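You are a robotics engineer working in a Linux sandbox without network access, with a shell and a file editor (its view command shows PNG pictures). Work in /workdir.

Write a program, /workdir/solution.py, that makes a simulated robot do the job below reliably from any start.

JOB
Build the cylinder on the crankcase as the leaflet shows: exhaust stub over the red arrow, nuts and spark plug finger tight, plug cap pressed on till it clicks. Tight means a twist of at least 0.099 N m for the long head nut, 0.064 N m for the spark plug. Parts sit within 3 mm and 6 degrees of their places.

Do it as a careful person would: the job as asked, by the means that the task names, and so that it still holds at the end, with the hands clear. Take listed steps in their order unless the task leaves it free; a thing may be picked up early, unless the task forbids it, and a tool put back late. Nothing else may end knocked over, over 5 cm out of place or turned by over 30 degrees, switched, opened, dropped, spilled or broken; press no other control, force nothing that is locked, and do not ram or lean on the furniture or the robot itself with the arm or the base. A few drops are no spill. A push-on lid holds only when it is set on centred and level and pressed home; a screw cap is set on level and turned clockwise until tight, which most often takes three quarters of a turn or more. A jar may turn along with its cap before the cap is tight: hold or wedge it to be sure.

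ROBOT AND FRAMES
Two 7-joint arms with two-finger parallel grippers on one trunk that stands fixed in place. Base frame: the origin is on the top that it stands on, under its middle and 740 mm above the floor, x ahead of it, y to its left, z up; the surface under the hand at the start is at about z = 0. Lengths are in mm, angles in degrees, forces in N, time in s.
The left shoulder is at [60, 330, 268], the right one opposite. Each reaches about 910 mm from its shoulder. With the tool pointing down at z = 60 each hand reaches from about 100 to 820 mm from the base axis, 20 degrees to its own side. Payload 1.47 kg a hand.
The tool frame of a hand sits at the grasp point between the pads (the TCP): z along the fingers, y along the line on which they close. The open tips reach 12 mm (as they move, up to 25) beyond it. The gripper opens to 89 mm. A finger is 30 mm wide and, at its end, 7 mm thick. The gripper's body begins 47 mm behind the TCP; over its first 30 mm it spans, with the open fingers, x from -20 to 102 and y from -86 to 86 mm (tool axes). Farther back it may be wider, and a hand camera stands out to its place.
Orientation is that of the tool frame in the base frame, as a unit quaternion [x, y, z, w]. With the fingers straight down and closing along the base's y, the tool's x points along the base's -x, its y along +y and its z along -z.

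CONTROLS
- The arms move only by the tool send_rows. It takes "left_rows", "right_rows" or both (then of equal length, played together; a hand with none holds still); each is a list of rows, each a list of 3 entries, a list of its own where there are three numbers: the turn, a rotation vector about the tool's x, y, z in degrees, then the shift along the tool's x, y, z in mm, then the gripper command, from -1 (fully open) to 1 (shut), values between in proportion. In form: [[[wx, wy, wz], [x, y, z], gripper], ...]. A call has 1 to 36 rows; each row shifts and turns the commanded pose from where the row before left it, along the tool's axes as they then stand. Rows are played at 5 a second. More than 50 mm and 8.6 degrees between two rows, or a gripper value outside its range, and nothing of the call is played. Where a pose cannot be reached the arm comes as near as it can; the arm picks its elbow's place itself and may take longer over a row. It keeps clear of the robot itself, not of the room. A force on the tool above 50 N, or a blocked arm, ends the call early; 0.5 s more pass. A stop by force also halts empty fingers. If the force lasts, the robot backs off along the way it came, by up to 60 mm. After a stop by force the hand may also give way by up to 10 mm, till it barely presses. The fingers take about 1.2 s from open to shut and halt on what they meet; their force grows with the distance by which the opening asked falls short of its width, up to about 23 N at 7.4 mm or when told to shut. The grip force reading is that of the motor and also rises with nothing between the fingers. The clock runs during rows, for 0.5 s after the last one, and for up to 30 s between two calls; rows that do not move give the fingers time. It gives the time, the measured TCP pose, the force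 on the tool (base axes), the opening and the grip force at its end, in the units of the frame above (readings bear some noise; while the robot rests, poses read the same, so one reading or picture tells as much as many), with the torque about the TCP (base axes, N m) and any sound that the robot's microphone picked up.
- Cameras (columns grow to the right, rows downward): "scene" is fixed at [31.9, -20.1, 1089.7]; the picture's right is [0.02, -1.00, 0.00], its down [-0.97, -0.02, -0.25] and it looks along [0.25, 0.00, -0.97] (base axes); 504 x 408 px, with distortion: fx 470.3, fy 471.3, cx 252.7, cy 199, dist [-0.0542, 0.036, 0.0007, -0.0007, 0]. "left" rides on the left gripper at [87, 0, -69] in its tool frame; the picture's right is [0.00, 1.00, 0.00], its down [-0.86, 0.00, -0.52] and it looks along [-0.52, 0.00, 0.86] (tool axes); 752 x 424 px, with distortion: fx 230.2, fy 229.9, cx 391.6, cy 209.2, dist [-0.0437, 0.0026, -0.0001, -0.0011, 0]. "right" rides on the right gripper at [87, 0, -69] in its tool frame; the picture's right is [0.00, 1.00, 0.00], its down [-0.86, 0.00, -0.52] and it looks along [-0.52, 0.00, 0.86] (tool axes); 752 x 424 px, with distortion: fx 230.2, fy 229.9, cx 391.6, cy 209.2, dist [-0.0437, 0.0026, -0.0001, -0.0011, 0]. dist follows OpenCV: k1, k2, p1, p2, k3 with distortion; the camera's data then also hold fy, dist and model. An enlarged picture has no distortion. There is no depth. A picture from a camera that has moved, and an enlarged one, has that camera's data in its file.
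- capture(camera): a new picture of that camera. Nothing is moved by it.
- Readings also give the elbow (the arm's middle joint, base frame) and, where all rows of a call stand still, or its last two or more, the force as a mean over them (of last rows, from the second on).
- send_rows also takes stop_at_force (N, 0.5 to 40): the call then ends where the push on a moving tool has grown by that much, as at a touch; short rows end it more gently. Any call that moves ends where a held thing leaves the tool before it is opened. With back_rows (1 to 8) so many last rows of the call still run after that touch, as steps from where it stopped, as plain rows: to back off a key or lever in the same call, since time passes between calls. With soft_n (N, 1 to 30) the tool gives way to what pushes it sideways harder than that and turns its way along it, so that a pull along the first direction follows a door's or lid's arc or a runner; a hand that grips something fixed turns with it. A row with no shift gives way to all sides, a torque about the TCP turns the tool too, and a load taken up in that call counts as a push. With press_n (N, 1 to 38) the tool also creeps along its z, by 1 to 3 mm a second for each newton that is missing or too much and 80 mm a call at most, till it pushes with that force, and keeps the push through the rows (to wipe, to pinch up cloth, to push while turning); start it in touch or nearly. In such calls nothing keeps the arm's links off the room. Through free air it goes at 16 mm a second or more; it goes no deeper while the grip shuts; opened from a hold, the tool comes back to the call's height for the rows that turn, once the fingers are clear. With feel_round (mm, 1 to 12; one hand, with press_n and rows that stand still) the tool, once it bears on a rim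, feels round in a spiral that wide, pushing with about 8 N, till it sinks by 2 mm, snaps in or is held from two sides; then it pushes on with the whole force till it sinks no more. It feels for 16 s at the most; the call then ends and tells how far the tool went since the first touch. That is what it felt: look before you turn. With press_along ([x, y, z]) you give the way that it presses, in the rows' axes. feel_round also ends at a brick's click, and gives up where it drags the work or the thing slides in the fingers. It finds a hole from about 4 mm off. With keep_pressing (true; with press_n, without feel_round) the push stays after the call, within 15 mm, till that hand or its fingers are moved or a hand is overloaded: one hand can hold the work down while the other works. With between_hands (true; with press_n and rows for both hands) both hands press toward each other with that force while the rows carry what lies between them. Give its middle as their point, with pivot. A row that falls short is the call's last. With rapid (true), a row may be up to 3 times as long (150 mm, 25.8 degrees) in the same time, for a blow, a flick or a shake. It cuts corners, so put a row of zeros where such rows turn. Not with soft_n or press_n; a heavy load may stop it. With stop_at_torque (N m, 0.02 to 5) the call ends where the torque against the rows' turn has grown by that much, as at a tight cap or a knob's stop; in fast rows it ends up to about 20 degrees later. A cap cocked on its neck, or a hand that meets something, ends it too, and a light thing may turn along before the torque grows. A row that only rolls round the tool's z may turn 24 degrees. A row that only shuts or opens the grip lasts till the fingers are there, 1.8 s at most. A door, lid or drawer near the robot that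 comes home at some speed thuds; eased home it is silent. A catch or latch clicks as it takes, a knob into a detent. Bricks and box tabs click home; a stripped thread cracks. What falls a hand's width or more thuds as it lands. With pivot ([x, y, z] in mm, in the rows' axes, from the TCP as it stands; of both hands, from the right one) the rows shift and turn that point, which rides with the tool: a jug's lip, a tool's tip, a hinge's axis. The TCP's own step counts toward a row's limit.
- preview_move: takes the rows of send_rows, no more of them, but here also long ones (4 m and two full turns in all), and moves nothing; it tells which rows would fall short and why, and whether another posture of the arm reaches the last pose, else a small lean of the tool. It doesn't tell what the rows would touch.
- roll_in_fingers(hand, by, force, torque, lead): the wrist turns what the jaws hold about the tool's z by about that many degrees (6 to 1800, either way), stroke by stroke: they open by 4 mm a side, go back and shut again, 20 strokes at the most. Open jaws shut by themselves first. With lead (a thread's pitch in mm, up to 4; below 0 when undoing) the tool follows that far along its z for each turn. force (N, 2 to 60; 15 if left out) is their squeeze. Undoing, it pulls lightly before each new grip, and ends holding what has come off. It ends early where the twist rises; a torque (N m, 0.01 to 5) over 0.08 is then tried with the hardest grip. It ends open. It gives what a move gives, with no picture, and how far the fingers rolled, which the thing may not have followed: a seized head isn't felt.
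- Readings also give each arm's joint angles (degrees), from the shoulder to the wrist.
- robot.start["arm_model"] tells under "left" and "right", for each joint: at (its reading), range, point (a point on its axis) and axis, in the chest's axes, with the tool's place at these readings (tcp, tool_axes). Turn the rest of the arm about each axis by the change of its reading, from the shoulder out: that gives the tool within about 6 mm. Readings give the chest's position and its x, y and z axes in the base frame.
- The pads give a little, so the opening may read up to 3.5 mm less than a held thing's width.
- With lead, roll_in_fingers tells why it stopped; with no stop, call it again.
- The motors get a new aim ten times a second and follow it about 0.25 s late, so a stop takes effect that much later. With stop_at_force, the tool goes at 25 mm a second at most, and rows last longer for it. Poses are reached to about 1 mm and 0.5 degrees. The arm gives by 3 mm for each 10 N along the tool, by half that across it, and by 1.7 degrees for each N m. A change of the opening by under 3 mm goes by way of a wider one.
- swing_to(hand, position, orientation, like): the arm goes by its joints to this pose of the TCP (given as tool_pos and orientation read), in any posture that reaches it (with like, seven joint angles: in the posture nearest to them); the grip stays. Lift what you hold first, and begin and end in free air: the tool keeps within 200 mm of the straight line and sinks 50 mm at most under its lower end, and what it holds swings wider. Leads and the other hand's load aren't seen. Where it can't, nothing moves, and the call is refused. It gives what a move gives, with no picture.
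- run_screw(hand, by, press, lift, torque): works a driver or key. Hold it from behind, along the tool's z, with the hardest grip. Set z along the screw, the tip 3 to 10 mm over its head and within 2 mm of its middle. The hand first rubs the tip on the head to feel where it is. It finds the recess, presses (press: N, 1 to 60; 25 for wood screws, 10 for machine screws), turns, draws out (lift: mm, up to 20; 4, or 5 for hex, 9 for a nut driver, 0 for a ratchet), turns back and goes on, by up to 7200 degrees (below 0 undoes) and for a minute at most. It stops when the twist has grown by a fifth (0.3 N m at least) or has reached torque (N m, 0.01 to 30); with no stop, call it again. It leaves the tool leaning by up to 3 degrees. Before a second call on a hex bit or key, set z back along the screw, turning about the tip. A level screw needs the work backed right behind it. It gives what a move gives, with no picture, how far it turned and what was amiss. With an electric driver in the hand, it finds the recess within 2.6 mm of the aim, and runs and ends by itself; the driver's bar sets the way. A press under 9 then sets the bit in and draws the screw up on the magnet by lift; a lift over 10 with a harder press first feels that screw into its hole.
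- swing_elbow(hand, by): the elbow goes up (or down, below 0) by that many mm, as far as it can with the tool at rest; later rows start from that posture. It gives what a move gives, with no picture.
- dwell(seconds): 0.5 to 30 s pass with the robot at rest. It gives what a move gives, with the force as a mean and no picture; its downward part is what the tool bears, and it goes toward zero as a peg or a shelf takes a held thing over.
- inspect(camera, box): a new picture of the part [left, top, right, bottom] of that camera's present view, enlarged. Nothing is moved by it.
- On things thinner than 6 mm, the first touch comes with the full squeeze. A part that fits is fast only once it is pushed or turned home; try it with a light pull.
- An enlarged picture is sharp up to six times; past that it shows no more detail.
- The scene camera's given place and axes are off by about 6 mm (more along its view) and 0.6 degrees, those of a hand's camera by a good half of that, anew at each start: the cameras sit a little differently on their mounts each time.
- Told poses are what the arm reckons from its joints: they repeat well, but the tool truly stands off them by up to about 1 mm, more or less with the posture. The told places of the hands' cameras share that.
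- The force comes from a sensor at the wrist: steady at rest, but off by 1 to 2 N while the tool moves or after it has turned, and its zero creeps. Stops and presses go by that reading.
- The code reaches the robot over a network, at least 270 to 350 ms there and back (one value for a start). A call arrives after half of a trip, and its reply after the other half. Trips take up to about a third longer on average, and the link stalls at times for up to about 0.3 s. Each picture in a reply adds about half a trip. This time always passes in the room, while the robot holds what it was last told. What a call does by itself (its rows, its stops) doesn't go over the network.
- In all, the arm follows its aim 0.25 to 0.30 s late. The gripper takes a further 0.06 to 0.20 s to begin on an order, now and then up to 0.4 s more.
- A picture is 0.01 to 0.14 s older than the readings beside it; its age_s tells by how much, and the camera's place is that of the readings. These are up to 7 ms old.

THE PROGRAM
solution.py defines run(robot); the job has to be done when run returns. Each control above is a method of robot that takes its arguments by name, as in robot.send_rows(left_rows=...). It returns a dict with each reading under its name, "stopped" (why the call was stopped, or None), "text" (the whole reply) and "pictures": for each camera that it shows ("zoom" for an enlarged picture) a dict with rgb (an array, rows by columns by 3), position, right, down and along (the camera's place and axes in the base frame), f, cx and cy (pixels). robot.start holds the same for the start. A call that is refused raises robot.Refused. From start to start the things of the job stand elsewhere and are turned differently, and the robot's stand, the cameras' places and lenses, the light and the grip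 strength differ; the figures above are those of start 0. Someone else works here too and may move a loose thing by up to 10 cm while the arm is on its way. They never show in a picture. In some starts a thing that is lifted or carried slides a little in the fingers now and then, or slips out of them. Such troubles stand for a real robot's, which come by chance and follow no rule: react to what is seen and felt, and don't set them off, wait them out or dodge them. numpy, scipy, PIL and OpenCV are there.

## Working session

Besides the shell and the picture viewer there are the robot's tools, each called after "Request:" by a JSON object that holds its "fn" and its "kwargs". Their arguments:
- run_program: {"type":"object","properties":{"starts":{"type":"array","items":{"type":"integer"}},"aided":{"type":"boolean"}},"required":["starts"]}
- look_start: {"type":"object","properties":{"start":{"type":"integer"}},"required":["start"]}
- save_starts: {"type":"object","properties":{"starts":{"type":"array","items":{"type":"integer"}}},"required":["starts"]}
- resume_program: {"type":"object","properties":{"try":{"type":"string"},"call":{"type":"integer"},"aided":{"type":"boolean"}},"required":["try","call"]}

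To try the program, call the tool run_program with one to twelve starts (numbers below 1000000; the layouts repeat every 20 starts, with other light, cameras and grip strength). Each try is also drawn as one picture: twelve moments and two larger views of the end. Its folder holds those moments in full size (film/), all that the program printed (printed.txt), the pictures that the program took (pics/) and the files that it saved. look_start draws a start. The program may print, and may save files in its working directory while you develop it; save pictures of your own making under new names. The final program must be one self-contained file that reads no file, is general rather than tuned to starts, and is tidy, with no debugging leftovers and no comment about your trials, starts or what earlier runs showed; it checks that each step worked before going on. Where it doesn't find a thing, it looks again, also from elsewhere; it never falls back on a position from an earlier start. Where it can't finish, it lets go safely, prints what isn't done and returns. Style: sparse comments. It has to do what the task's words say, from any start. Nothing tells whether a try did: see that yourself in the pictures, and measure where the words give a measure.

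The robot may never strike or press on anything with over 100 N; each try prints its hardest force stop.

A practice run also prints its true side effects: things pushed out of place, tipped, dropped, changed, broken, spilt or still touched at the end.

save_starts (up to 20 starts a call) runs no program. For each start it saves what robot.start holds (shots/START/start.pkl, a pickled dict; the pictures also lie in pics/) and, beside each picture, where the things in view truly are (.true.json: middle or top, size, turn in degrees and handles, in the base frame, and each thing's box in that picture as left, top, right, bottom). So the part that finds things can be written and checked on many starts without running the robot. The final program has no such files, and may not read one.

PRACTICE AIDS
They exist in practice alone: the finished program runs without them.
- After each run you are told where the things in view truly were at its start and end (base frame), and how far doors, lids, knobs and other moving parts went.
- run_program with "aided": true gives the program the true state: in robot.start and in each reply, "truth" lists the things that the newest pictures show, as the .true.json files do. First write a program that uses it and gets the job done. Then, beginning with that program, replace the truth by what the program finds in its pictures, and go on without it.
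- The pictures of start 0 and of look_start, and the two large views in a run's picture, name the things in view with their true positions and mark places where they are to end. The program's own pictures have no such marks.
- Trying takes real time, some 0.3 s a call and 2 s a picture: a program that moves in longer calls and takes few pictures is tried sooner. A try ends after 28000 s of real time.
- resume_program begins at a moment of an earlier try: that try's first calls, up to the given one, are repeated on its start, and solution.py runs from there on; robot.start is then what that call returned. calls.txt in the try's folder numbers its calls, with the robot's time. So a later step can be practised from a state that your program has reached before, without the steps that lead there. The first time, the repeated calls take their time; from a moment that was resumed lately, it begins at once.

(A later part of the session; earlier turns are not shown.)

```bash
cd /workdir && wc -l src/* && cat src/10_geom.py src/20_models.py
```

```text
  242 src/10_geom.py
   70 src/20_models.py
  256 src/30_vision.py
  255 src/40_arm.py
  128 src/50_parts.py
  170 src/60_scene.py
  170 src/70_plan.py
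  505 src/80_job.py
 1796 total
"""Builds the cylinder on the crankcase with two arms and their hand cameras."""
import re
from collections import namedtuple
from functools import cached_property, lru_cache
from itertools import product

import cv2
import numpy as np
from scipy.optimize import least_squares
from scipy.spatial.transform import Rotation

X, Y, Z = np.eye(3)


# Geometry. A pose is a 4 x 4 matrix; lengths are in mm, angles in degrees.

def unit(v):
    v = np.asarray(v, float)
    return v / np.maximum(np.linalg.norm(v, axis=-1, keepdims=True), 1e-9)


def norm(v):
    return float(np.linalg.norm(v))


def wrap(angle, period=360):
    return (angle + period / 2) % period - period / 2


def ramp(value, none, full):
    return np.clip((value - none) / (full - none), 0, 1)


def best_of(found):
    return max(found, key=lambda pair: pair[0])


def pose(place=(0, 0, 0), turn=(0, 0, 0)):
    T = np.eye(4)
    T[:3, :3] = Rotation.from_rotvec(np.radians(turn)).as_matrix()
    T[:3, 3] = place
    return T


def spin(axis, angle):
    return pose(turn=axis * angle)


def placed(T, place):
    T = T.copy()
    T[:3, 3] = place
    return T


def shifted(T, by):
    return placed(T, T[:3, 3] + by)


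def apply(T, points):
    return np.asarray(points, float) @ T[:3, :3].T + T[:3, 3]


def inv(T):
    return np.linalg.inv(T)


def turn_of(T):
    return Rotation.from_matrix(T[:3, :3]).as_rotvec(degrees=True)


def heading(v):
    return float(np.degrees(np.arctan2(v[1], v[0])))


def angle_between(a, b):
    return float(np.degrees(np.arccos(np.clip(unit(a) @ unit(b), -1, 1))))


def tilt_of(T):
    return angle_between(T[:3, 2], Z)


def pointed(T, axis=Z):
    """T, turned the shortest way until its z lies along the axis."""
    return placed(spin(unit(np.cross(T[:3, 2], axis)), angle_between(T[:3, 2], axis)) @ T, T[:3, 3])


def apart(A, B):
    return norm((A - B)[:3, 3]), norm(turn_of(inv(A) @ B))


def near(A, B, distance, angle):
    return norm((A - B)[:3, 3]) < distance and apart(A, B)[1] < angle


def between(A, B, share):
    return placed(A @ pose(turn=turn_of(inv(A) @ B) * share), A[:3, 3] + (B - A)[:3, 3] * share)


def stepped(poses, step, turn):
    way = [poses[0]]
    for A, B in zip(poses, poses[1:]):
        count = int(max(np.divide(apart(A, B), (step, turn)))) + 1
        way += [between(A, B, (k + 1) / count) for k in range(count)]
    return way


def hand_down(place, facing, lean=0):
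    """Tool pose with the camera on the side given by facing; lean lifts that side."""
    return pose(place) @ spin(Z, facing) @ spin(X, 180) @ spin(Y, lean)


def ring(radius, sides=32):
    a = np.arange(sides) * 2 * np.pi / sides
    return radius * np.c_[np.cos(a), np.sin(a)]


def lattice(*lines):
    return np.stack(np.meshgrid(*lines, indexing='ij'), -1).astype(float)


def oblong(hx, hy, corner=0):
    a = np.radians(np.linspace(0, 90, 6 if corner else 1))
    return np.vstack([np.c_[sx * (hx - corner) + corner * np.cos(a + k * np.pi / 2),
                            sy * (hy - corner) + corner * np.sin(a + k * np.pi / 2)]
                      for k, (sx, sy) in enumerate(((1, 1), (-1, 1), (-1, -1), (1, -1)))])


class Shape:
    """Convex solids, and edges as rows of (start, end, normal, other normal)."""

    def __init__(self, solids=(), edges=np.zeros((0, 4, 3)), sharp=np.zeros(0, bool)):
        self.solids, self.edges, self.sharp = list(solids), edges, sharp
        self.samples = {}

    def __add__(self, other):
        return Shape(self.solids + other.solids, np.vstack([self.edges, other.edges]),
                     np.r_[self.sharp, other.sharp])

    def at(self, T):
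        R = T[:3, :3].T
        solids = [(apply(T, corners), normals @ R, offsets + normals @ R @ T[:3, 3])
                  for corners, normals, offsets in self.solids]
        edges = self.edges @ R
        edges[:, :2] += T[:3, 3]
        return Shape(solids, edges, self.sharp)

    def copies(self, places):
        return sum((self.at(pose([x, y, 0])) for x, y in places), Shape())

    def plain(self):
        return Shape(self.solids)

    def corners(self):
        return np.vstack([solid[0] for solid in self.solids])

    def hides(self, points, eye):
        hidden = np.zeros(len(points), bool)
        rays = unit(eye - points)
        length = np.linalg.norm(eye - points, axis=1)
        for _, normals, offsets in self.solids:
            slope = rays @ normals.T + 1e-9
            t = (offsets - 0.08 - points @ normals.T) / slope
            enter = np.where(slope < 0, t, 0).max(1).clip(0)
            hidden |= enter < np.minimum(np.where(slope > 0, t, 1e9).min(1), length)
        return hidden

    @cached_property
    def bounds(self):
        return np.array([[corners.min(0), corners.max(0)] for corners, _, _ in self.solids]).reshape(-1, 2, 3)

    def clearance(self, points, enough=15.0):
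        low, high = self.bounds[:, 0] - enough, self.bounds[:, 1] + enough
        for k in np.flatnonzero(((low < points.max(0)) & (high > points.min(0))).all(1)):
            close = points[((points > low[k]) & (points < high[k])).all(1)]
            if len(close):
                _, normals, offsets = self.solids[k]
                enough = min(enough, (close @ normals.T - offsets).max(1).min())
        return enough

    def side_clearance(self, points, enough):
        """The room between the points and the walls of those solids that rise above them."""
        for top, (_, normals, offsets) in zip(self.bounds[:, 1, 2], self.solids):
            low = points[points[:, 2] < top - 0.5]
            enough = (low @ normals[:-2].T - offsets[:-2]).max(1).min(initial=enough)
        return enough

    def tops(self, places):
        tops = np.zeros(len(places))
        for top, (_, normals, offsets) in zip(self.bounds[:, 1, 2], self.solids):
            inside = (np.c_[places, np.full(len(places), top - 0.01)] @ normals.T <= offsets).all(1)
            tops[inside] = np.maximum(tops[inside], top)
        return tops

    def outline(self, eye, step):
        """Points and tangents of the edges that show from eye."""
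        if step not in self.samples:
            along = self.edges[:, 1] - self.edges[:, 0]
            ends = np.r_[0, np.cumsum(np.linalg.norm(along, axis=1))]
            s = np.arange(step / 2, ends[-1], step)
            k = np.searchsorted(ends, s) - 1
            tangents = unit(along)[k]
            self.samples[step] = k, self.edges[k, 0] + tangents * (s - ends[k])[:, None], tangents
        k, points, tangents = self.samples[step]
        front = np.einsum('ijk,ik->ij', self.edges[:, 2:], eye - self.edges[:, 0]) > 0
        shows = np.where(self.sharp, front.any(1), front[:, 0] != front[:, 1])[k]
        shows[shows] = ~self.hides(points[shows], eye)
        return points[shows], tangents[shows]


def prism(section, low, high, taper=1.0, rim=True):
    n = len(section)
    a, b = np.c_[section, np.full(n, low)], np.c_[section * taper, np.full(n, high)]
    a2, b2 = np.roll(a, -1, 0), np.roll(b, -1, 0)
    side, up = unit(np.cross(a2 - a, b - a)), np.tile(Z, (n, 1))
    edges = np.vstack([np.stack([a, a2, side, -up], 1), np.stack([b, b2, side, up], 1),
                       np.stack([a, b, side, np.roll(side, 1, 0)], 1)])
    solid = np.vstack([a, b]), np.vstack([side, Z, -Z]), np.r_[(side * a).sum(1), high, -low]
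    return Shape([solid], edges, np.repeat([rim, rim, n <= 6], n))


def box(x0, x1, y0, y1, z0, z1):
    return prism(np.array([[x1, y1], [x0, y1], [x0, y0], [x1, y0]], float), z0, z1)


def lathe(*profile):
    """A turned part from (height, radius) pairs; only its steps count as sharp."""
    shape = Shape()
    for k, ((z0, r0), (z1, r1)) in enumerate(zip(profile, profile[1:])):
        if z1 > z0:
            piece = prism(ring(r0), z0, z1, r1 / r0)
            piece.sharp[:32] = k == 0 or profile[k - 1][0] == z0
            piece.sharp[32:64] = k + 2 == len(profile) or profile[k + 2][0] == z1
            shape += piece
    return shape


def drawn(loop, height, normal=Z, closed=True):
    a = np.c_[loop, np.full(len(loop), height)]
    n = np.tile(normal, (len(a), 1))
    edges = np.stack([a, np.roll(a, -1, 0), n, n], 1)[:len(a) - (not closed)]
    return Shape((), edges, np.ones(len(edges), bool))


# The things of the job. The crankcase's frame lies on the table, its arrow pointing along -x.

STUDS = np.array([[-29, 29], [29, -29], [29, 29], [-29, -29]], float)
BOARD_TOP, RAIL_TOP, PLATE_TOP, DECK, STUD_TOP = 10.0, 17.0, 20.0, 72.0, 176.0
ARROW = np.array([[-57, 15], [-70, 0], [-57, -15]], float)

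PLATE = prism(oblong(72, 70), BOARD_TOP, PLATE_TOP) + drawn(ARROW, PLATE_TOP + 0.3)
STUD = lathe((DECK, 4), (STUD_TOP - 1.5, 4), (STUD_TOP, 2.6)) + prism(ring(4.1), 159.9, 160.1)
CASTING = (STUD.copies(STUDS)
           + prism(oblong(55, 46), PLATE_TOP, 30).plain()
           + prism(oblong(50, 40), 30, 64, np.array([0.8, 1])).plain()
           + box(-14, 14, -64, 64, 26, 52).plain()
           + prism(oblong(40, 40, 11), 64, DECK).plain() + drawn(oblong(40, 40, 11), DECK)
           + drawn(ring(23), DECK) + drawn(ring(6.2), DECK).copies(STUDS[:2])
           + lathe((DECK, 20), (103, 20), (107, 17)))
CRANKCASE = PLATE + CASTING
BOARD = (box(-88, 180, -390, 390, 0, BOARD_TOP)
         + box(-15, 15, -3.8, 3.8, 0, RAIL_TOP).copies([(-40, -130 - 55 * k) for k in range(4)])
         + box(-32, 32, -2.5, 2.5, 0, RAIL_TOP).copies(lattice([-17, 110], [288, 322]).reshape(-1, 2)))
HOLDERS = (box(81, 111, -261, -231, 0, 23) + prism(ring(3.5, 8), 0, 16).copies([(95, -133), (95, -187)])
           + prism(ring(6, 8), 0, 21).copies([(95, -310)]))
LEAFLET = prism(np.array([[-2.0, 0], [200, 0], [149, 265], [-2, 5]]), -210, 210).at(spin(X, 90))
WALL_AND_BINS = box(435, 600, -900, 900, 0, 900) + box(-330, 210, -900, -560, 0, 110) + box(-115, 205, 475, 800, 0, 110)
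TABLE = box(-300, 1000, -1000, 1000, -100, 0)
MAST = box(-40, 76, -29, 29, 78, 104) + prism(ring(53, 12), 0, 80) + box(-75, 10, -18, 18, 100, 900)
ROBOT = MAST + lathe((0, 66), (14, 66), (30, 72), (90, 72), (130, 62), (340, 66)).copies([(60, 330), (60, -330)])


def eared_ring():
    a = np.radians(np.linspace(-90, 90, 13))
    b = np.radians(np.linspace(16.9, 73.1, 8))
    quarter = np.vstack([np.c_[41 + 9 * np.cos(a), 9 * np.sin(a)], 31 * np.c_[np.cos(b), np.sin(b)]])
    return np.vstack([quarter @ spin(Z, -45 - 90 * k)[:2, :2] for k in range(4)])


def bore(radius, low, high):
    return drawn(ring(radius), high) + drawn(ring(radius), low, -Z)


def head_fins():
    half = Shape()
    for y, x0, x1 in ((4, 18, 42.5), (-4, 18, 42.5), (11.7, 15.3, 42.5), (-11.7, 15.3, 42.5),
                      (20, -21, 21), (27.4, -19, 19), (35, -20, 20), (42, -26.5, 26.5)):
        half += box(x0, x1, y - 1, y + 1, 11.7, 23).plain()
        half += drawn(oblong((x1 - x0) / 2, 1) + [(x0 + x1) / 2, y], 23)
    return half + half.at(spin(Z, 180))


DOWEL = lathe((0.1, 5.2), (13.9, 5.2)) + bore(4.4, 0, 14)
WASHER = lathe((0, 8), (1.6, 8)).plain() + bore(8, 0, 1.6) + bore(4.3, 0, 1.6)
NUT = prism(ring(7.2, 6), 0.1, 19.9) + bore(3.7, 0, 20)
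PLUG = (lathe((0, 6.7), (11, 6.7), (11, 9.9), (13, 9.9), (13.1, 9.2), (16.8, 9.2))
        + prism(ring(11.9, 6), 16.8, 25.4)
        + lathe((25.4, 9.6), (27.8, 9.4), (27.8, 6), (54, 5.9), (54, 2.4), (58, 2.4), (60, 3.15), (64, 2.2)))
CAP = (lathe((0, 10.4), (11.9, 10.4), (12.3, 9.5), (12.3, 9.5), (39.6, 9.5), (41.5, 10.3), (47.4, 9.5),
             (50.5, 6.5), (50.5, 6.5), (55.6, 6.5)) + drawn(ring(3.4), 55.6))
BASE_GASKET = (prism(oblong(40, 40, 11), 0, 1).plain() + drawn(oblong(40, 40, 11), 1)
               + drawn(ring(23), 1) + drawn(ring(6.2), 1).copies(STUDS))
HEAD_GASKET = ((prism(ring(31), 0, 1) + prism(ring(9), 0, 1).copies(STUDS)).plain()
               + drawn(eared_ring(), 1) + drawn(ring(20.8), 1) + drawn(ring(4.7), 1).copies(STUDS))
STUB = lathe((42, 14), (52, 14), (52, 16), (60, 16)) + drawn(ring(10.8), 60)
STUB = STUB.at(pose([0, 0, 25.4], -90 * Y))
FINS = ((prism(oblong(40, 40, 12.5), 0, 42, 45 / 40) + prism(oblong(45, 45, 14), 42, 66)).plain()
        + drawn(oblong(44.8, 44.8, 14), 66) + drawn(ring(20.3), 66) + drawn(ring(27), 66)
        + (drawn(ring(5.9), 66) + drawn(ring(8.1), 66)).copies(STUDS))
BARREL = FINS + STUB
HEAD = (prism(oblong(43.7, 43.7, 13.7), 0, 11.7) + drawn(ring(7.5), 11.7) + head_fins()
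        + (prism(ring(9.8), 11.7, 24) + drawn(ring(4.5), 24)).copies(STUDS))
```

```bash
cd /workdir && cat src/40_arm.py src/50_parts.py
```

```text
# The arms.

OPEN, WRIST, FOLDED = 88.8, 247.0, 175.0


def tip_reach(gap):
    return np.sqrt(55 ** 2 - (gap / 2 - 9) ** 2) - 30


@lru_cache(None)
def hand_boxes(gap):
    """The finger boxes and the body boxes of a hand, in its tool frame."""
    y, tip = gap / 2, tip_reach(gap)
    knuckle_y = np.interp(gap, [0, 45, OPEN], [53, 73, 87])
    knuckle_z = np.interp(gap, [0, 45, OPEN], [-34, -44, -60])
    side = [(-15, 15, y, y + 7, tip - 38, tip), (-8, 8, y + 7, y + 13.5, tip - 50, tip - 8),
            (-14, 14, y + 2, y + 20, -50, tip - 38), (-8, 8, y + 13, y + 36, -70, tip - 50),
            (-8, 8, 40, knuckle_y, -90, knuckle_z)]
    both = [b for s in side for b in (s, (s[0], s[1], -s[3], -s[2], s[4], s[5]))]
    return both[:4], both[4:] + [(-25, 25, -51, 51, -80, -46), (-37, 37, -51, 51, -190, -80),
                                 (-58, -30, -20, 20, -120, -78), (74, 114, -14, 14, -102, -61),
                                 (30, 90, -6, 6, -120, -82)]


@lru_cache(None)
def hand_shape(gap):
    fingers, body = hand_boxes(gap)
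    return sum((box(*b).plain() for b in fingers + body[:7]), Shape())


@lru_cache(None)
def hand_points(gap, step=4):
    def skin(limits, spacing):
        low, high = np.array(limits[::2]), np.array(limits[1::2])
        grid = lattice(*(np.linspace(a, b, int((b - a) / spacing) + 2) for a, b in zip(low, high)))
        return grid[((grid == low) | (grid == high)).any(-1)]

    fingers, body = hand_boxes(gap)
    return np.vstack([skin(b, step) for b in fingers]), np.vstack([skin(b, step + 8) for b in body])


class Trouble(Exception):
    """A step did not go as planned."""


class HemmedIn(Trouble):
    """There is no room to grasp a part."""


class Missing(Exception):
    """A part is nowhere to be seen."""


class Arm:
    def __init__(self, robot, side):
        self.robot, self.side = robot, side
        start = robot.start
        model = start['arm_model'][side]
        chest = pose(start['chest position'])
        chest[:3, :3] = np.array(start['chest axes']).T
        self.heard_click = False
        self.read(start)
        self.aim, self.grip = self.tool, -1.0
        self.zero, self.limits = np.array(model['at']), np.array(model['range']).T
        self.limits[1, 3] = FOLDED
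        self.pivots = apply(chest, model['point'])
        self.axes = unit(np.array(model['axis']) @ chest[:3, :3].T)
        self.zero_tool = placed(self.tool, apply(chest, model['tcp']))
        self.shoulder = self.pivots[0]
        self.outward = np.sign(self.shoulder[1])
        self.lens = start['pictures'][side]
        self.camera = inv(self.tool) @ camera_pose(self.lens)
        self.mount, self.balance = np.eye(4), np.ones(3)
        self.case = self.load = self.held = self.width = None
        self.way_out = ()
        self.lookout = hand_down([390, self.outward * 210, 400], 0)
        self.beside = hand_down([200, self.outward * 550, 480], self.outward * 30)
        self.behind = hand_down([-220, self.outward * 525, 540], self.outward * 145)

    def read(self, reply):
        self.tool = pose(reply[self.side + '_tool_pos'])
        self.tool[:3, :3] = Rotation.from_quat(reply[self.side + '_orientation']).as_matrix()
        self.gap = reply[self.side + '_finger_gap']
        self.joints = np.array(reply[self.side + '_joint angles'])
        self.reply = reply
        self.heard_click |= any(line.startswith('heard') and ('snap' in line or 'click' in line)
                                for line in reply['text'].splitlines())
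        return reply

    @property
    def place(self):
        return self.tool[:3, 3]

    @property
    def lag(self):
        return (self.aim - self.tool)[:3, 3]

    @property
    def wound(self):
        """How far the last joint is turned clockwise, seen along the fingers."""
        return self.joints[6] * np.sign(self.axes[6] @ self.zero_tool[:3, 2])

    def forward(self, joints):
        T, pivots, axes = np.eye(4), [], []
        turns = Rotation.from_rotvec(self.axes * np.radians(joints - self.zero)[:, None]).as_matrix()
        for R, pivot, axis in zip(turns, self.pivots, self.axes):
            pivots.append(apply(T, pivot))
            axes.append(T[:3, :3] @ axis)
            T = T @ np.vstack([np.c_[R, pivot - R @ pivot], [0, 0, 0, 1]])
        return T @ self.zero_tool, np.array(pivots), np.array(axes)

    def ease(self, joints):
        """One where all joints are well off their limits, zero where one is at its limit."""
        spare = np.r_[np.minimum(joints - self.limits[0], self.limits[1] - joints), joints[3] - 32, joints[5] - 2]
        return min(1, *spare / [10, 10, 10, 4, 10, 10, 14, 10, 10])

    def posture(self, T, ease=0):
        """Joint angles for T with the elbow up, or None if that is out of reach."""
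        wrist = apply(T, -WRIST * Z) - self.shoulder
        joints = np.array([heading(wrist) * self.axes[0, 2], -10, 0, 130, 0, 60, 0])
        now, _, axes = self.forward(joints)
        joints[6] = np.degrees(np.arctan2(np.cross(now[:3, 0], T[:3, 0]) @ axes[6], now[:3, 0] @ T[:3, 0]))
        for _ in range(30):
            now, pivots, axes = self.forward(joints)
            miss = np.r_[(T - now)[:3, 3], 200 * np.radians(turn_of(T @ inv(now)))]
            if norm(miss) < 0.3:
                joints[6] = wrap(joints[6])
                return joints if self.ease(joints) >= ease else None
            J = np.vstack([np.cross(axes, now[:3, 3] - pivots).T, 200 * axes.T])
            J[:, 2] = 0
            step = np.degrees(np.linalg.solve(J.T @ J + 20 * np.eye(7), J.T @ miss))
            joints += step * min(1, 20 / np.abs(step).max())
        return None

    def limbs(self, joints):
        """Points along the middle of the forearm and the wrist."""
        T, pivots, _ = self.forward(joints)
        knots = [pivots[3], pivots[5], apply(T, -WRIST * Z), apply(T, -190 * Z)]
        return np.vstack([np.linspace(a, b, 6) for a, b in zip(knots, knots[1:])])

    def polar(self, T):
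        """Radius, height and bearing about the shoulder; the wrist's bearing, its roll and its lean."""
        out = T[:3, 3] - self.shoulder
        upright = pointed(T, -Z)
        away = heading(apply(T, -WRIST * Z) - self.shoulder)
        return np.r_[norm(out[:2]), out[2], heading(out), away, wrap(heading(upright[:3, 0]) - away),
                     turn_of(T @ inv(upright))]

    def roll(self, T):
        return self.polar(T)[4]

    def arc(self, A, B):
        """Poses from A to B round the shoulder; the wrist rolls on its own, which leaves the elbow in place."""
        a, b = self.polar(A), self.polar(B)
        turn = np.hypot(b[3] - a[3], norm((b - a)[5:]))
        length = np.hypot(norm((b - a)[:2]), max(a[0], b[0]) * np.radians(b[2] - a[2]))
        way = np.linspace(a, b, int(max(length / 44, turn / 8.2)) + 2)
        rolls, half = np.linspace(a[4], b[4], int(abs(b[4] - a[4]) / 23) + 2), len(way) // 2
        steps = ([(q, a[4]) for q in way[:half]] + [(way[half], roll) for roll in rolls]
                 + [(q, b[4]) for q in way[half + 1:]])
        return [pose(self.shoulder + apply(spin(Z, q[2]), [q[0], 0, q[1]]), q[5:]) @ hand_down(0, q[3] + roll)
                for q, roll in steps]

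    def rows(self, poses, step=45):
        rows = []
        for A, B in zip([self.aim, *poses], poses):
            only_rolls = np.allclose(A[:, 2:], B[:, 2:], 0, 1e-8)
            way = stepped([A, B], step, 23.5 if only_rolls else 8.4)
            changes = [inv(C) @ D for C, D in zip(way, way[1:])]
            rows += [self.row(turn_of(change), change[:3, 3]) for change in changes]
        return rows

    def row(self, turn=(0, 0, 0), shift=(0, 0, 0)):
        return [[round(float(v), 4) for v in turn], [round(float(v), 4) for v in shift], self.grip]

    def send(self, rows, **options):
        """Plays the rows; tells whether they ran to their end."""
        for k in range(0, len(rows), 36):
            reply = self.read(self.robot.send_rows(**{self.side + '_rows': rows[k:k + 36]}, **options))
            for turn, shift, _ in rows[k:k + 36]:
                self.aim = self.aim @ pose(shift, turn)
            distance, angle = apart(self.aim, self.tool)
            if reply['stopped'] or 'out of reach' in reply['text'] or 'press_n' in options or distance > 6 or angle > 3:
                self.aim = self.tool
                return False
        return True

    def reaches(self, way, opening):
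        """Whether the robot would let the hand go down this way."""
        high = [placed(T, [*T[:2, 3], 270]) for T in (self.aim, way[0])]
        poses = [self.aim, *self.arc(*high)[:-1:3], *way]
        changes = [inv(A) @ B for A, B in zip(poses, poses[1:])]
        rows = [self.row(turn_of(change), change[:3, 3])[:2] + [1 - 2 * opening / OPEN] for change in changes]
        text = self.robot.preview_move(**{self.side + '_rows': rows})['text']
        return all(int(row) <= len(rows) - len(way) for row in re.findall(r'\d+', text.split('(')[0]))

    def move(self, *poses, step=45):
        if not self.send(self.rows(poses + poses[-1:], step)):
            raise Trouble(f'the {self.side} arm did not get there ({self.reply["stopped"] or "out of reach"})')

    def feel(self, *poses, force):
        """Moves gently; tells whether it got there without a touch."""
        return self.send(self.rows(poses, 4.9), stop_at_force=force)

    def push(self, rows, force, **options):
        self.send([self.row()] * rows, press_n=force, press_along=(-self.aim[2, :3]).tolist(), **options)

    def withdraw(self):
        self.move(*self.way_out, step=20)
        self.way_out = ()

    def holding(self):
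        return abs(self.gap - self.width) < 3.5

    def check_hold(self):
        if not self.holding():
            raise Trouble(f'the {self.load.kind.name} slipped from the fingers')

    def set_opening(self, gap):
        self.grip = float(np.clip(1 - 2 * gap / OPEN, -1, 1))

    def open_to(self, gap):
        self.set_opening(gap)
        self.send([self.row()] * 2)

    def swing(self, T):
        self.read(self.robot.swing_to(hand=self.side, position=T[:3, 3].tolist(),
                                      orientation=Rotation.from_matrix(T[:3, :3]).as_quat().tolist(),
                                      like=self.posture(T).tolist()))
        self.aim = self.tool

    def raise_elbow(self):
        upright = self.posture(self.aim)
        sag = 0 if upright is None else (self.forward(upright)[1] - self.forward(self.joints)[1])[3, 2]
        if sag > 25:
            self.read(self.robot.swing_elbow(hand=self.side, by=float(sag)))

    def picture(self, frame=(140, 0, 640, 282)):
        zoom = self.robot.inspect(camera=self.side, box=[int(round(v)) for v in frame])['pictures']['zoom']
        self.tool = camera_pose(zoom) @ inv(self.camera)
        return View(zoom, self.mount, hand_shape(round(self.gap)).at(self.tool), self.balance)

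    def look(self, point, radius):
        """An enlarged picture of what lies within radius of the point."""
        local = apply(inv(self.tool @ self.camera @ self.mount), point)
        depth = max(local[2], 20)
        flat = local[:2] / depth
        size = np.array(self.lens['rgb'].shape[1::-1])
        share = self.lens['f'] * radius / depth * np.hypot(1, flat[1]) / size[1]
        half = size * np.clip(share, 1 / 12, 1 / 2)
        flat *= 1 + self.lens['dist'][0] * min(flat @ flat, 4)
        middle = np.clip(self.lens['f'] * flat + [self.lens['cx'], self.lens['cy']], half, size - half)
        return self.picture(np.r_[middle - half, middle + half])


# The kinds of parts: how each looks, is held and goes on.

Grip = namedtuple('Grip', 'hand width opening cost use')
Pinch = namedtuple('Pinch', 'offset heights width openings turns')
Lying = namedtuple('Lying', 'height tilts station width')
Thread = namedtuple('Thread', 'hold strokes torque')
Fitting = namedtuple('Fitting', 'mouth through end force')


def pinching(point, facing, lean, width, aside=0):
    """The tool pose with the fingertips at the point, shifted aside along their edge."""
    return hand_down(point, facing, lean) @ pose([aside, 0, -tip_reach(width)])


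class Kind:
    """fitting gives the heights of the part's foot where it meets its guide, is on it and is let go."""

    def __init__(self, name, shape, cue, period, places, level, fitting, pinch, lying=None):
        self.name, self.shape, self.cue, self.period = name, shape, cue, period
        self.seats = [pose([x, y, level]) for x, y in places]
        self.fitting, self.pinch, self.lying = fitting, pinch, lying
        corners = shape.corners()
        self.height = round(corners[:, 2].max() + corners[:, 2].min(), 1)
        self.middle = Z * self.height / 2
        self.girth = np.linalg.norm(corners[:, :2], axis=1).max()
        self.radius = np.linalg.norm(corners - self.middle, axis=1).max()
        self.large = self.girth > 30
        self.reversible = self.height < 21
        self.likely = 0.65 if self.height < 2 else 0.45
        section = cv2.approxPolyDP(cv2.convexHull(np.float32(corners[:, :2])), 0.5, True)[:, 0].astype(float)
        self.hull = prism(section, 0, self.height).plain()
        rim = np.vstack([np.linspace(a, b, int(norm(b - a) / 12) + 1, endpoint=False)
                         for a, b in zip(section, np.roll(section, -1, 0))])
        self.skin = np.vstack([np.c_[rim, np.full(len(rim), z)] for z in np.linspace(0, self.height, 4)])

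    def slack(self, slack):
        return slack if self.period else slack[:5] + (0.001,)

    def centred(self, T, centre):
        return placed(T, centre) @ pose(-self.middle)

    def attitudes(self):
        """The ways in which it may rest, as (turns, height of its middle)."""
        period = 90 if self.period == 360 else self.period
        yield [spin(Z, yaw) for yaw in np.arange(0, period or 1, 7.5 if self.large else 15)], self.height / 2
        if self.lying:
            yaws = range(0, 180, 15) if self.reversible else range(0, 360, 10)
            for tilt in self.lying.tilts:
                yield ([spin(Z, yaw) @ spin(X, tilt) for yaw in yaws],
                       self.lying.height + max(0, np.cos(np.radians(tilt))) * self.height / 3)

    def lies(self, T):
        return self.lying is not None and tilt_of(T) > 35

    def grips(self, T):
        """Ways to hold it at T: fit for its seat, to stand it up, or only to shift it."""
        return self.lying_grips(T) if self.lies(T) else self.standing_grips

    @cached_property
    def standing_grips(self):
        offset, heights, width, openings, turns = self.pinch
        leans = (0, 20, -20, -30, 35, -37, 45) if self.lying else (0, 10, -10, 20, -20, 28, -28, 38)
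        stances = [(lean, 3 * np.sign(lean) + 0.22 * lean, (40 + abs(lean) / 5) * bool(lean)) for lean in leans]
        if not self.large:
            stances += [(0, 9, 18), (0, -9, 18), (0, 12, 25), (0, -12, 25)]
        if self.lying:
            stances += [(15, -9, 55), (-15, 9, 55), (-20, 5, 55), (-24, 0, 55)]
        grips = []
        for lean, aside, awkward in stances:
            use = 'stand' if abs(lean) > (0 if self.lying else 28) else 'fit'
            for turn, side, height, opening in product(ROUND if lean and self.lying else turns,
                                                       (90, -90) if offset else [0], heights, openings):
                hand = spin(Z, turn) @ pinching([offset, 0, height], side, lean, width, aside)
                cost = awkward + 4 * heights.index(height) + 3 * openings.index(opening) + 8 * (turn not in turns)
                grips.append(Grip(hand, width, opening, cost, use))
        return grips

    def lying_grips(self, T):
        width, station = self.lying.width, self.lying.station - self.height / 2
        for end, depth, spare, slide in product((1, -1), (7.5, 5.5, 4.3), (14, 7), (0, 1, -1, 1.5, -1.5, 2, -2)):
            axis, below = end * T[:3, 2], apply(T, self.middle) - depth * Z
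            cost = (7.5 - depth) * 2 + (14 - spare) / 2 + 12 * abs(slide)
            uses = [('shift', lean) for lean in (0, 18, -18, 35)]
            if end > 0 or self.reversible:
                uses += [('stand', lean) for lean in (-20, -25, -30, -35, 50, 60, 67)]
            for use, lean in uses:
                along = station * (use == 'stand' if self.reversible else end)
                along += depth / np.tan(np.radians(2 * abs(lean))) + 4 * slide if lean else 9.5 * slide
                hand = pinching(below + along * axis, heading(axis) + 180 * (lean > 0), lean, width, 15 * np.sign(lean))
                yield Grip(inv(T) @ hand, width, width + spare, cost + 5 * (lean > 0) + 60 * (use == 'shift'), use)
            for lean in (0, 20, -20, 35) if abs(axis[2]) < 0.2 else ():
                aside = 3 * np.sign(lean) + 0.22 * lean + (5 if lean else 8) * slide
                hand = pinching(below, heading(axis) + 90, lean, self.height, aside)
                yield Grip(inv(T) @ hand, self.height, self.height + spare, cost + 65 + abs(lean) / 5, 'shift')


class Part:
    def __init__(self, kind, T):
        self.kind, self.pose, self.tries = kind, T, 0

    @property
    def centre(self):
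        return apply(self.pose, self.kind.middle)


MIDDLE, ROUND = [(0, 0)], range(0, 360, 15)
dowel = Kind('dowel', DOWEL, 'dark', 0, STUDS[:2], 65, Fitting(STUD_TOP, 135, 104, 5),
             Pinch(0, (4, 7), 10.8, (24, 17), ROUND), Lying(5.4, [90], 9, 10.8))
base_gasket = Kind('base gasket', BASE_GASKET, 'green', 90, MIDDLE, 72, Fitting(STUD_TOP, 150, 121, 3.5),
                   Pinch(0, (-4.5, -2, 0), 80, (OPEN,), range(0, 360, 90)))
barrel = Kind('barrel', BARREL, 'pale', 360, MIDDLE, 73, Fitting(STUD_TOP, 75.5, 71, 12),
              Pinch(30, (44,), 30, (42, 37), range(0, 360, 90)))
head_gasket = Kind('head gasket', HEAD_GASKET, 'copper', 90, MIDDLE, 139, Fitting(STUD_TOP, 155, 144, 3),
                   Pinch(0, (-4.5, -2, 0), 62, (74, 68), range(0, 360, 90)))
head = Kind('head', HEAD, 'pale', 180, MIDDLE, 140, Fitting(STUD_TOP, 142.5, 138.5, 10),
            Pinch(29, (14.5,), 28, (38, 34), (0, 180)))
washer = Kind('washer', WASHER, 'pale', 0, STUDS, 164, Fitting(STUD_TOP, 172, 168.5, 2.5),
              Pinch(0, (-4, -2, 0), 16, (28, 22), ROUND))
nut = Kind('nut', NUT, 'brass', 60, STUDS, 165.6, Fitting(STUD_TOP, 174.7, 170, 4),
           Pinch(0, (6, 11), 12.8, (27, 20), range(0, 360, 60)), Lying(6.5, [90], 14, 14.8))
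plug = Kind('spark plug', PLUG, 'pale', 60, MIDDLE, 141, Fitting(152, 150, 145, 5),
            Pinch(0, (32,), 12, (28, 20), ROUND), Lying(9, [99, 74], 24, 22.5))
cap = Kind('plug cap', CAP, 'red', 0, MIDDLE, 168.5, Fitting(195, 175, 166, 5),
           Pinch(0, (24,), 19.6, (35, 28), ROUND), Lying(10, [90, 68], 31, 19.6))
STEPS = dowel, base_gasket, barrel, head_gasket, head, washer, nut, plug, cap
THREADS = {nut: Thread(11, 6, 0.15), plug: Thread(37, 5, 0.1)}
```

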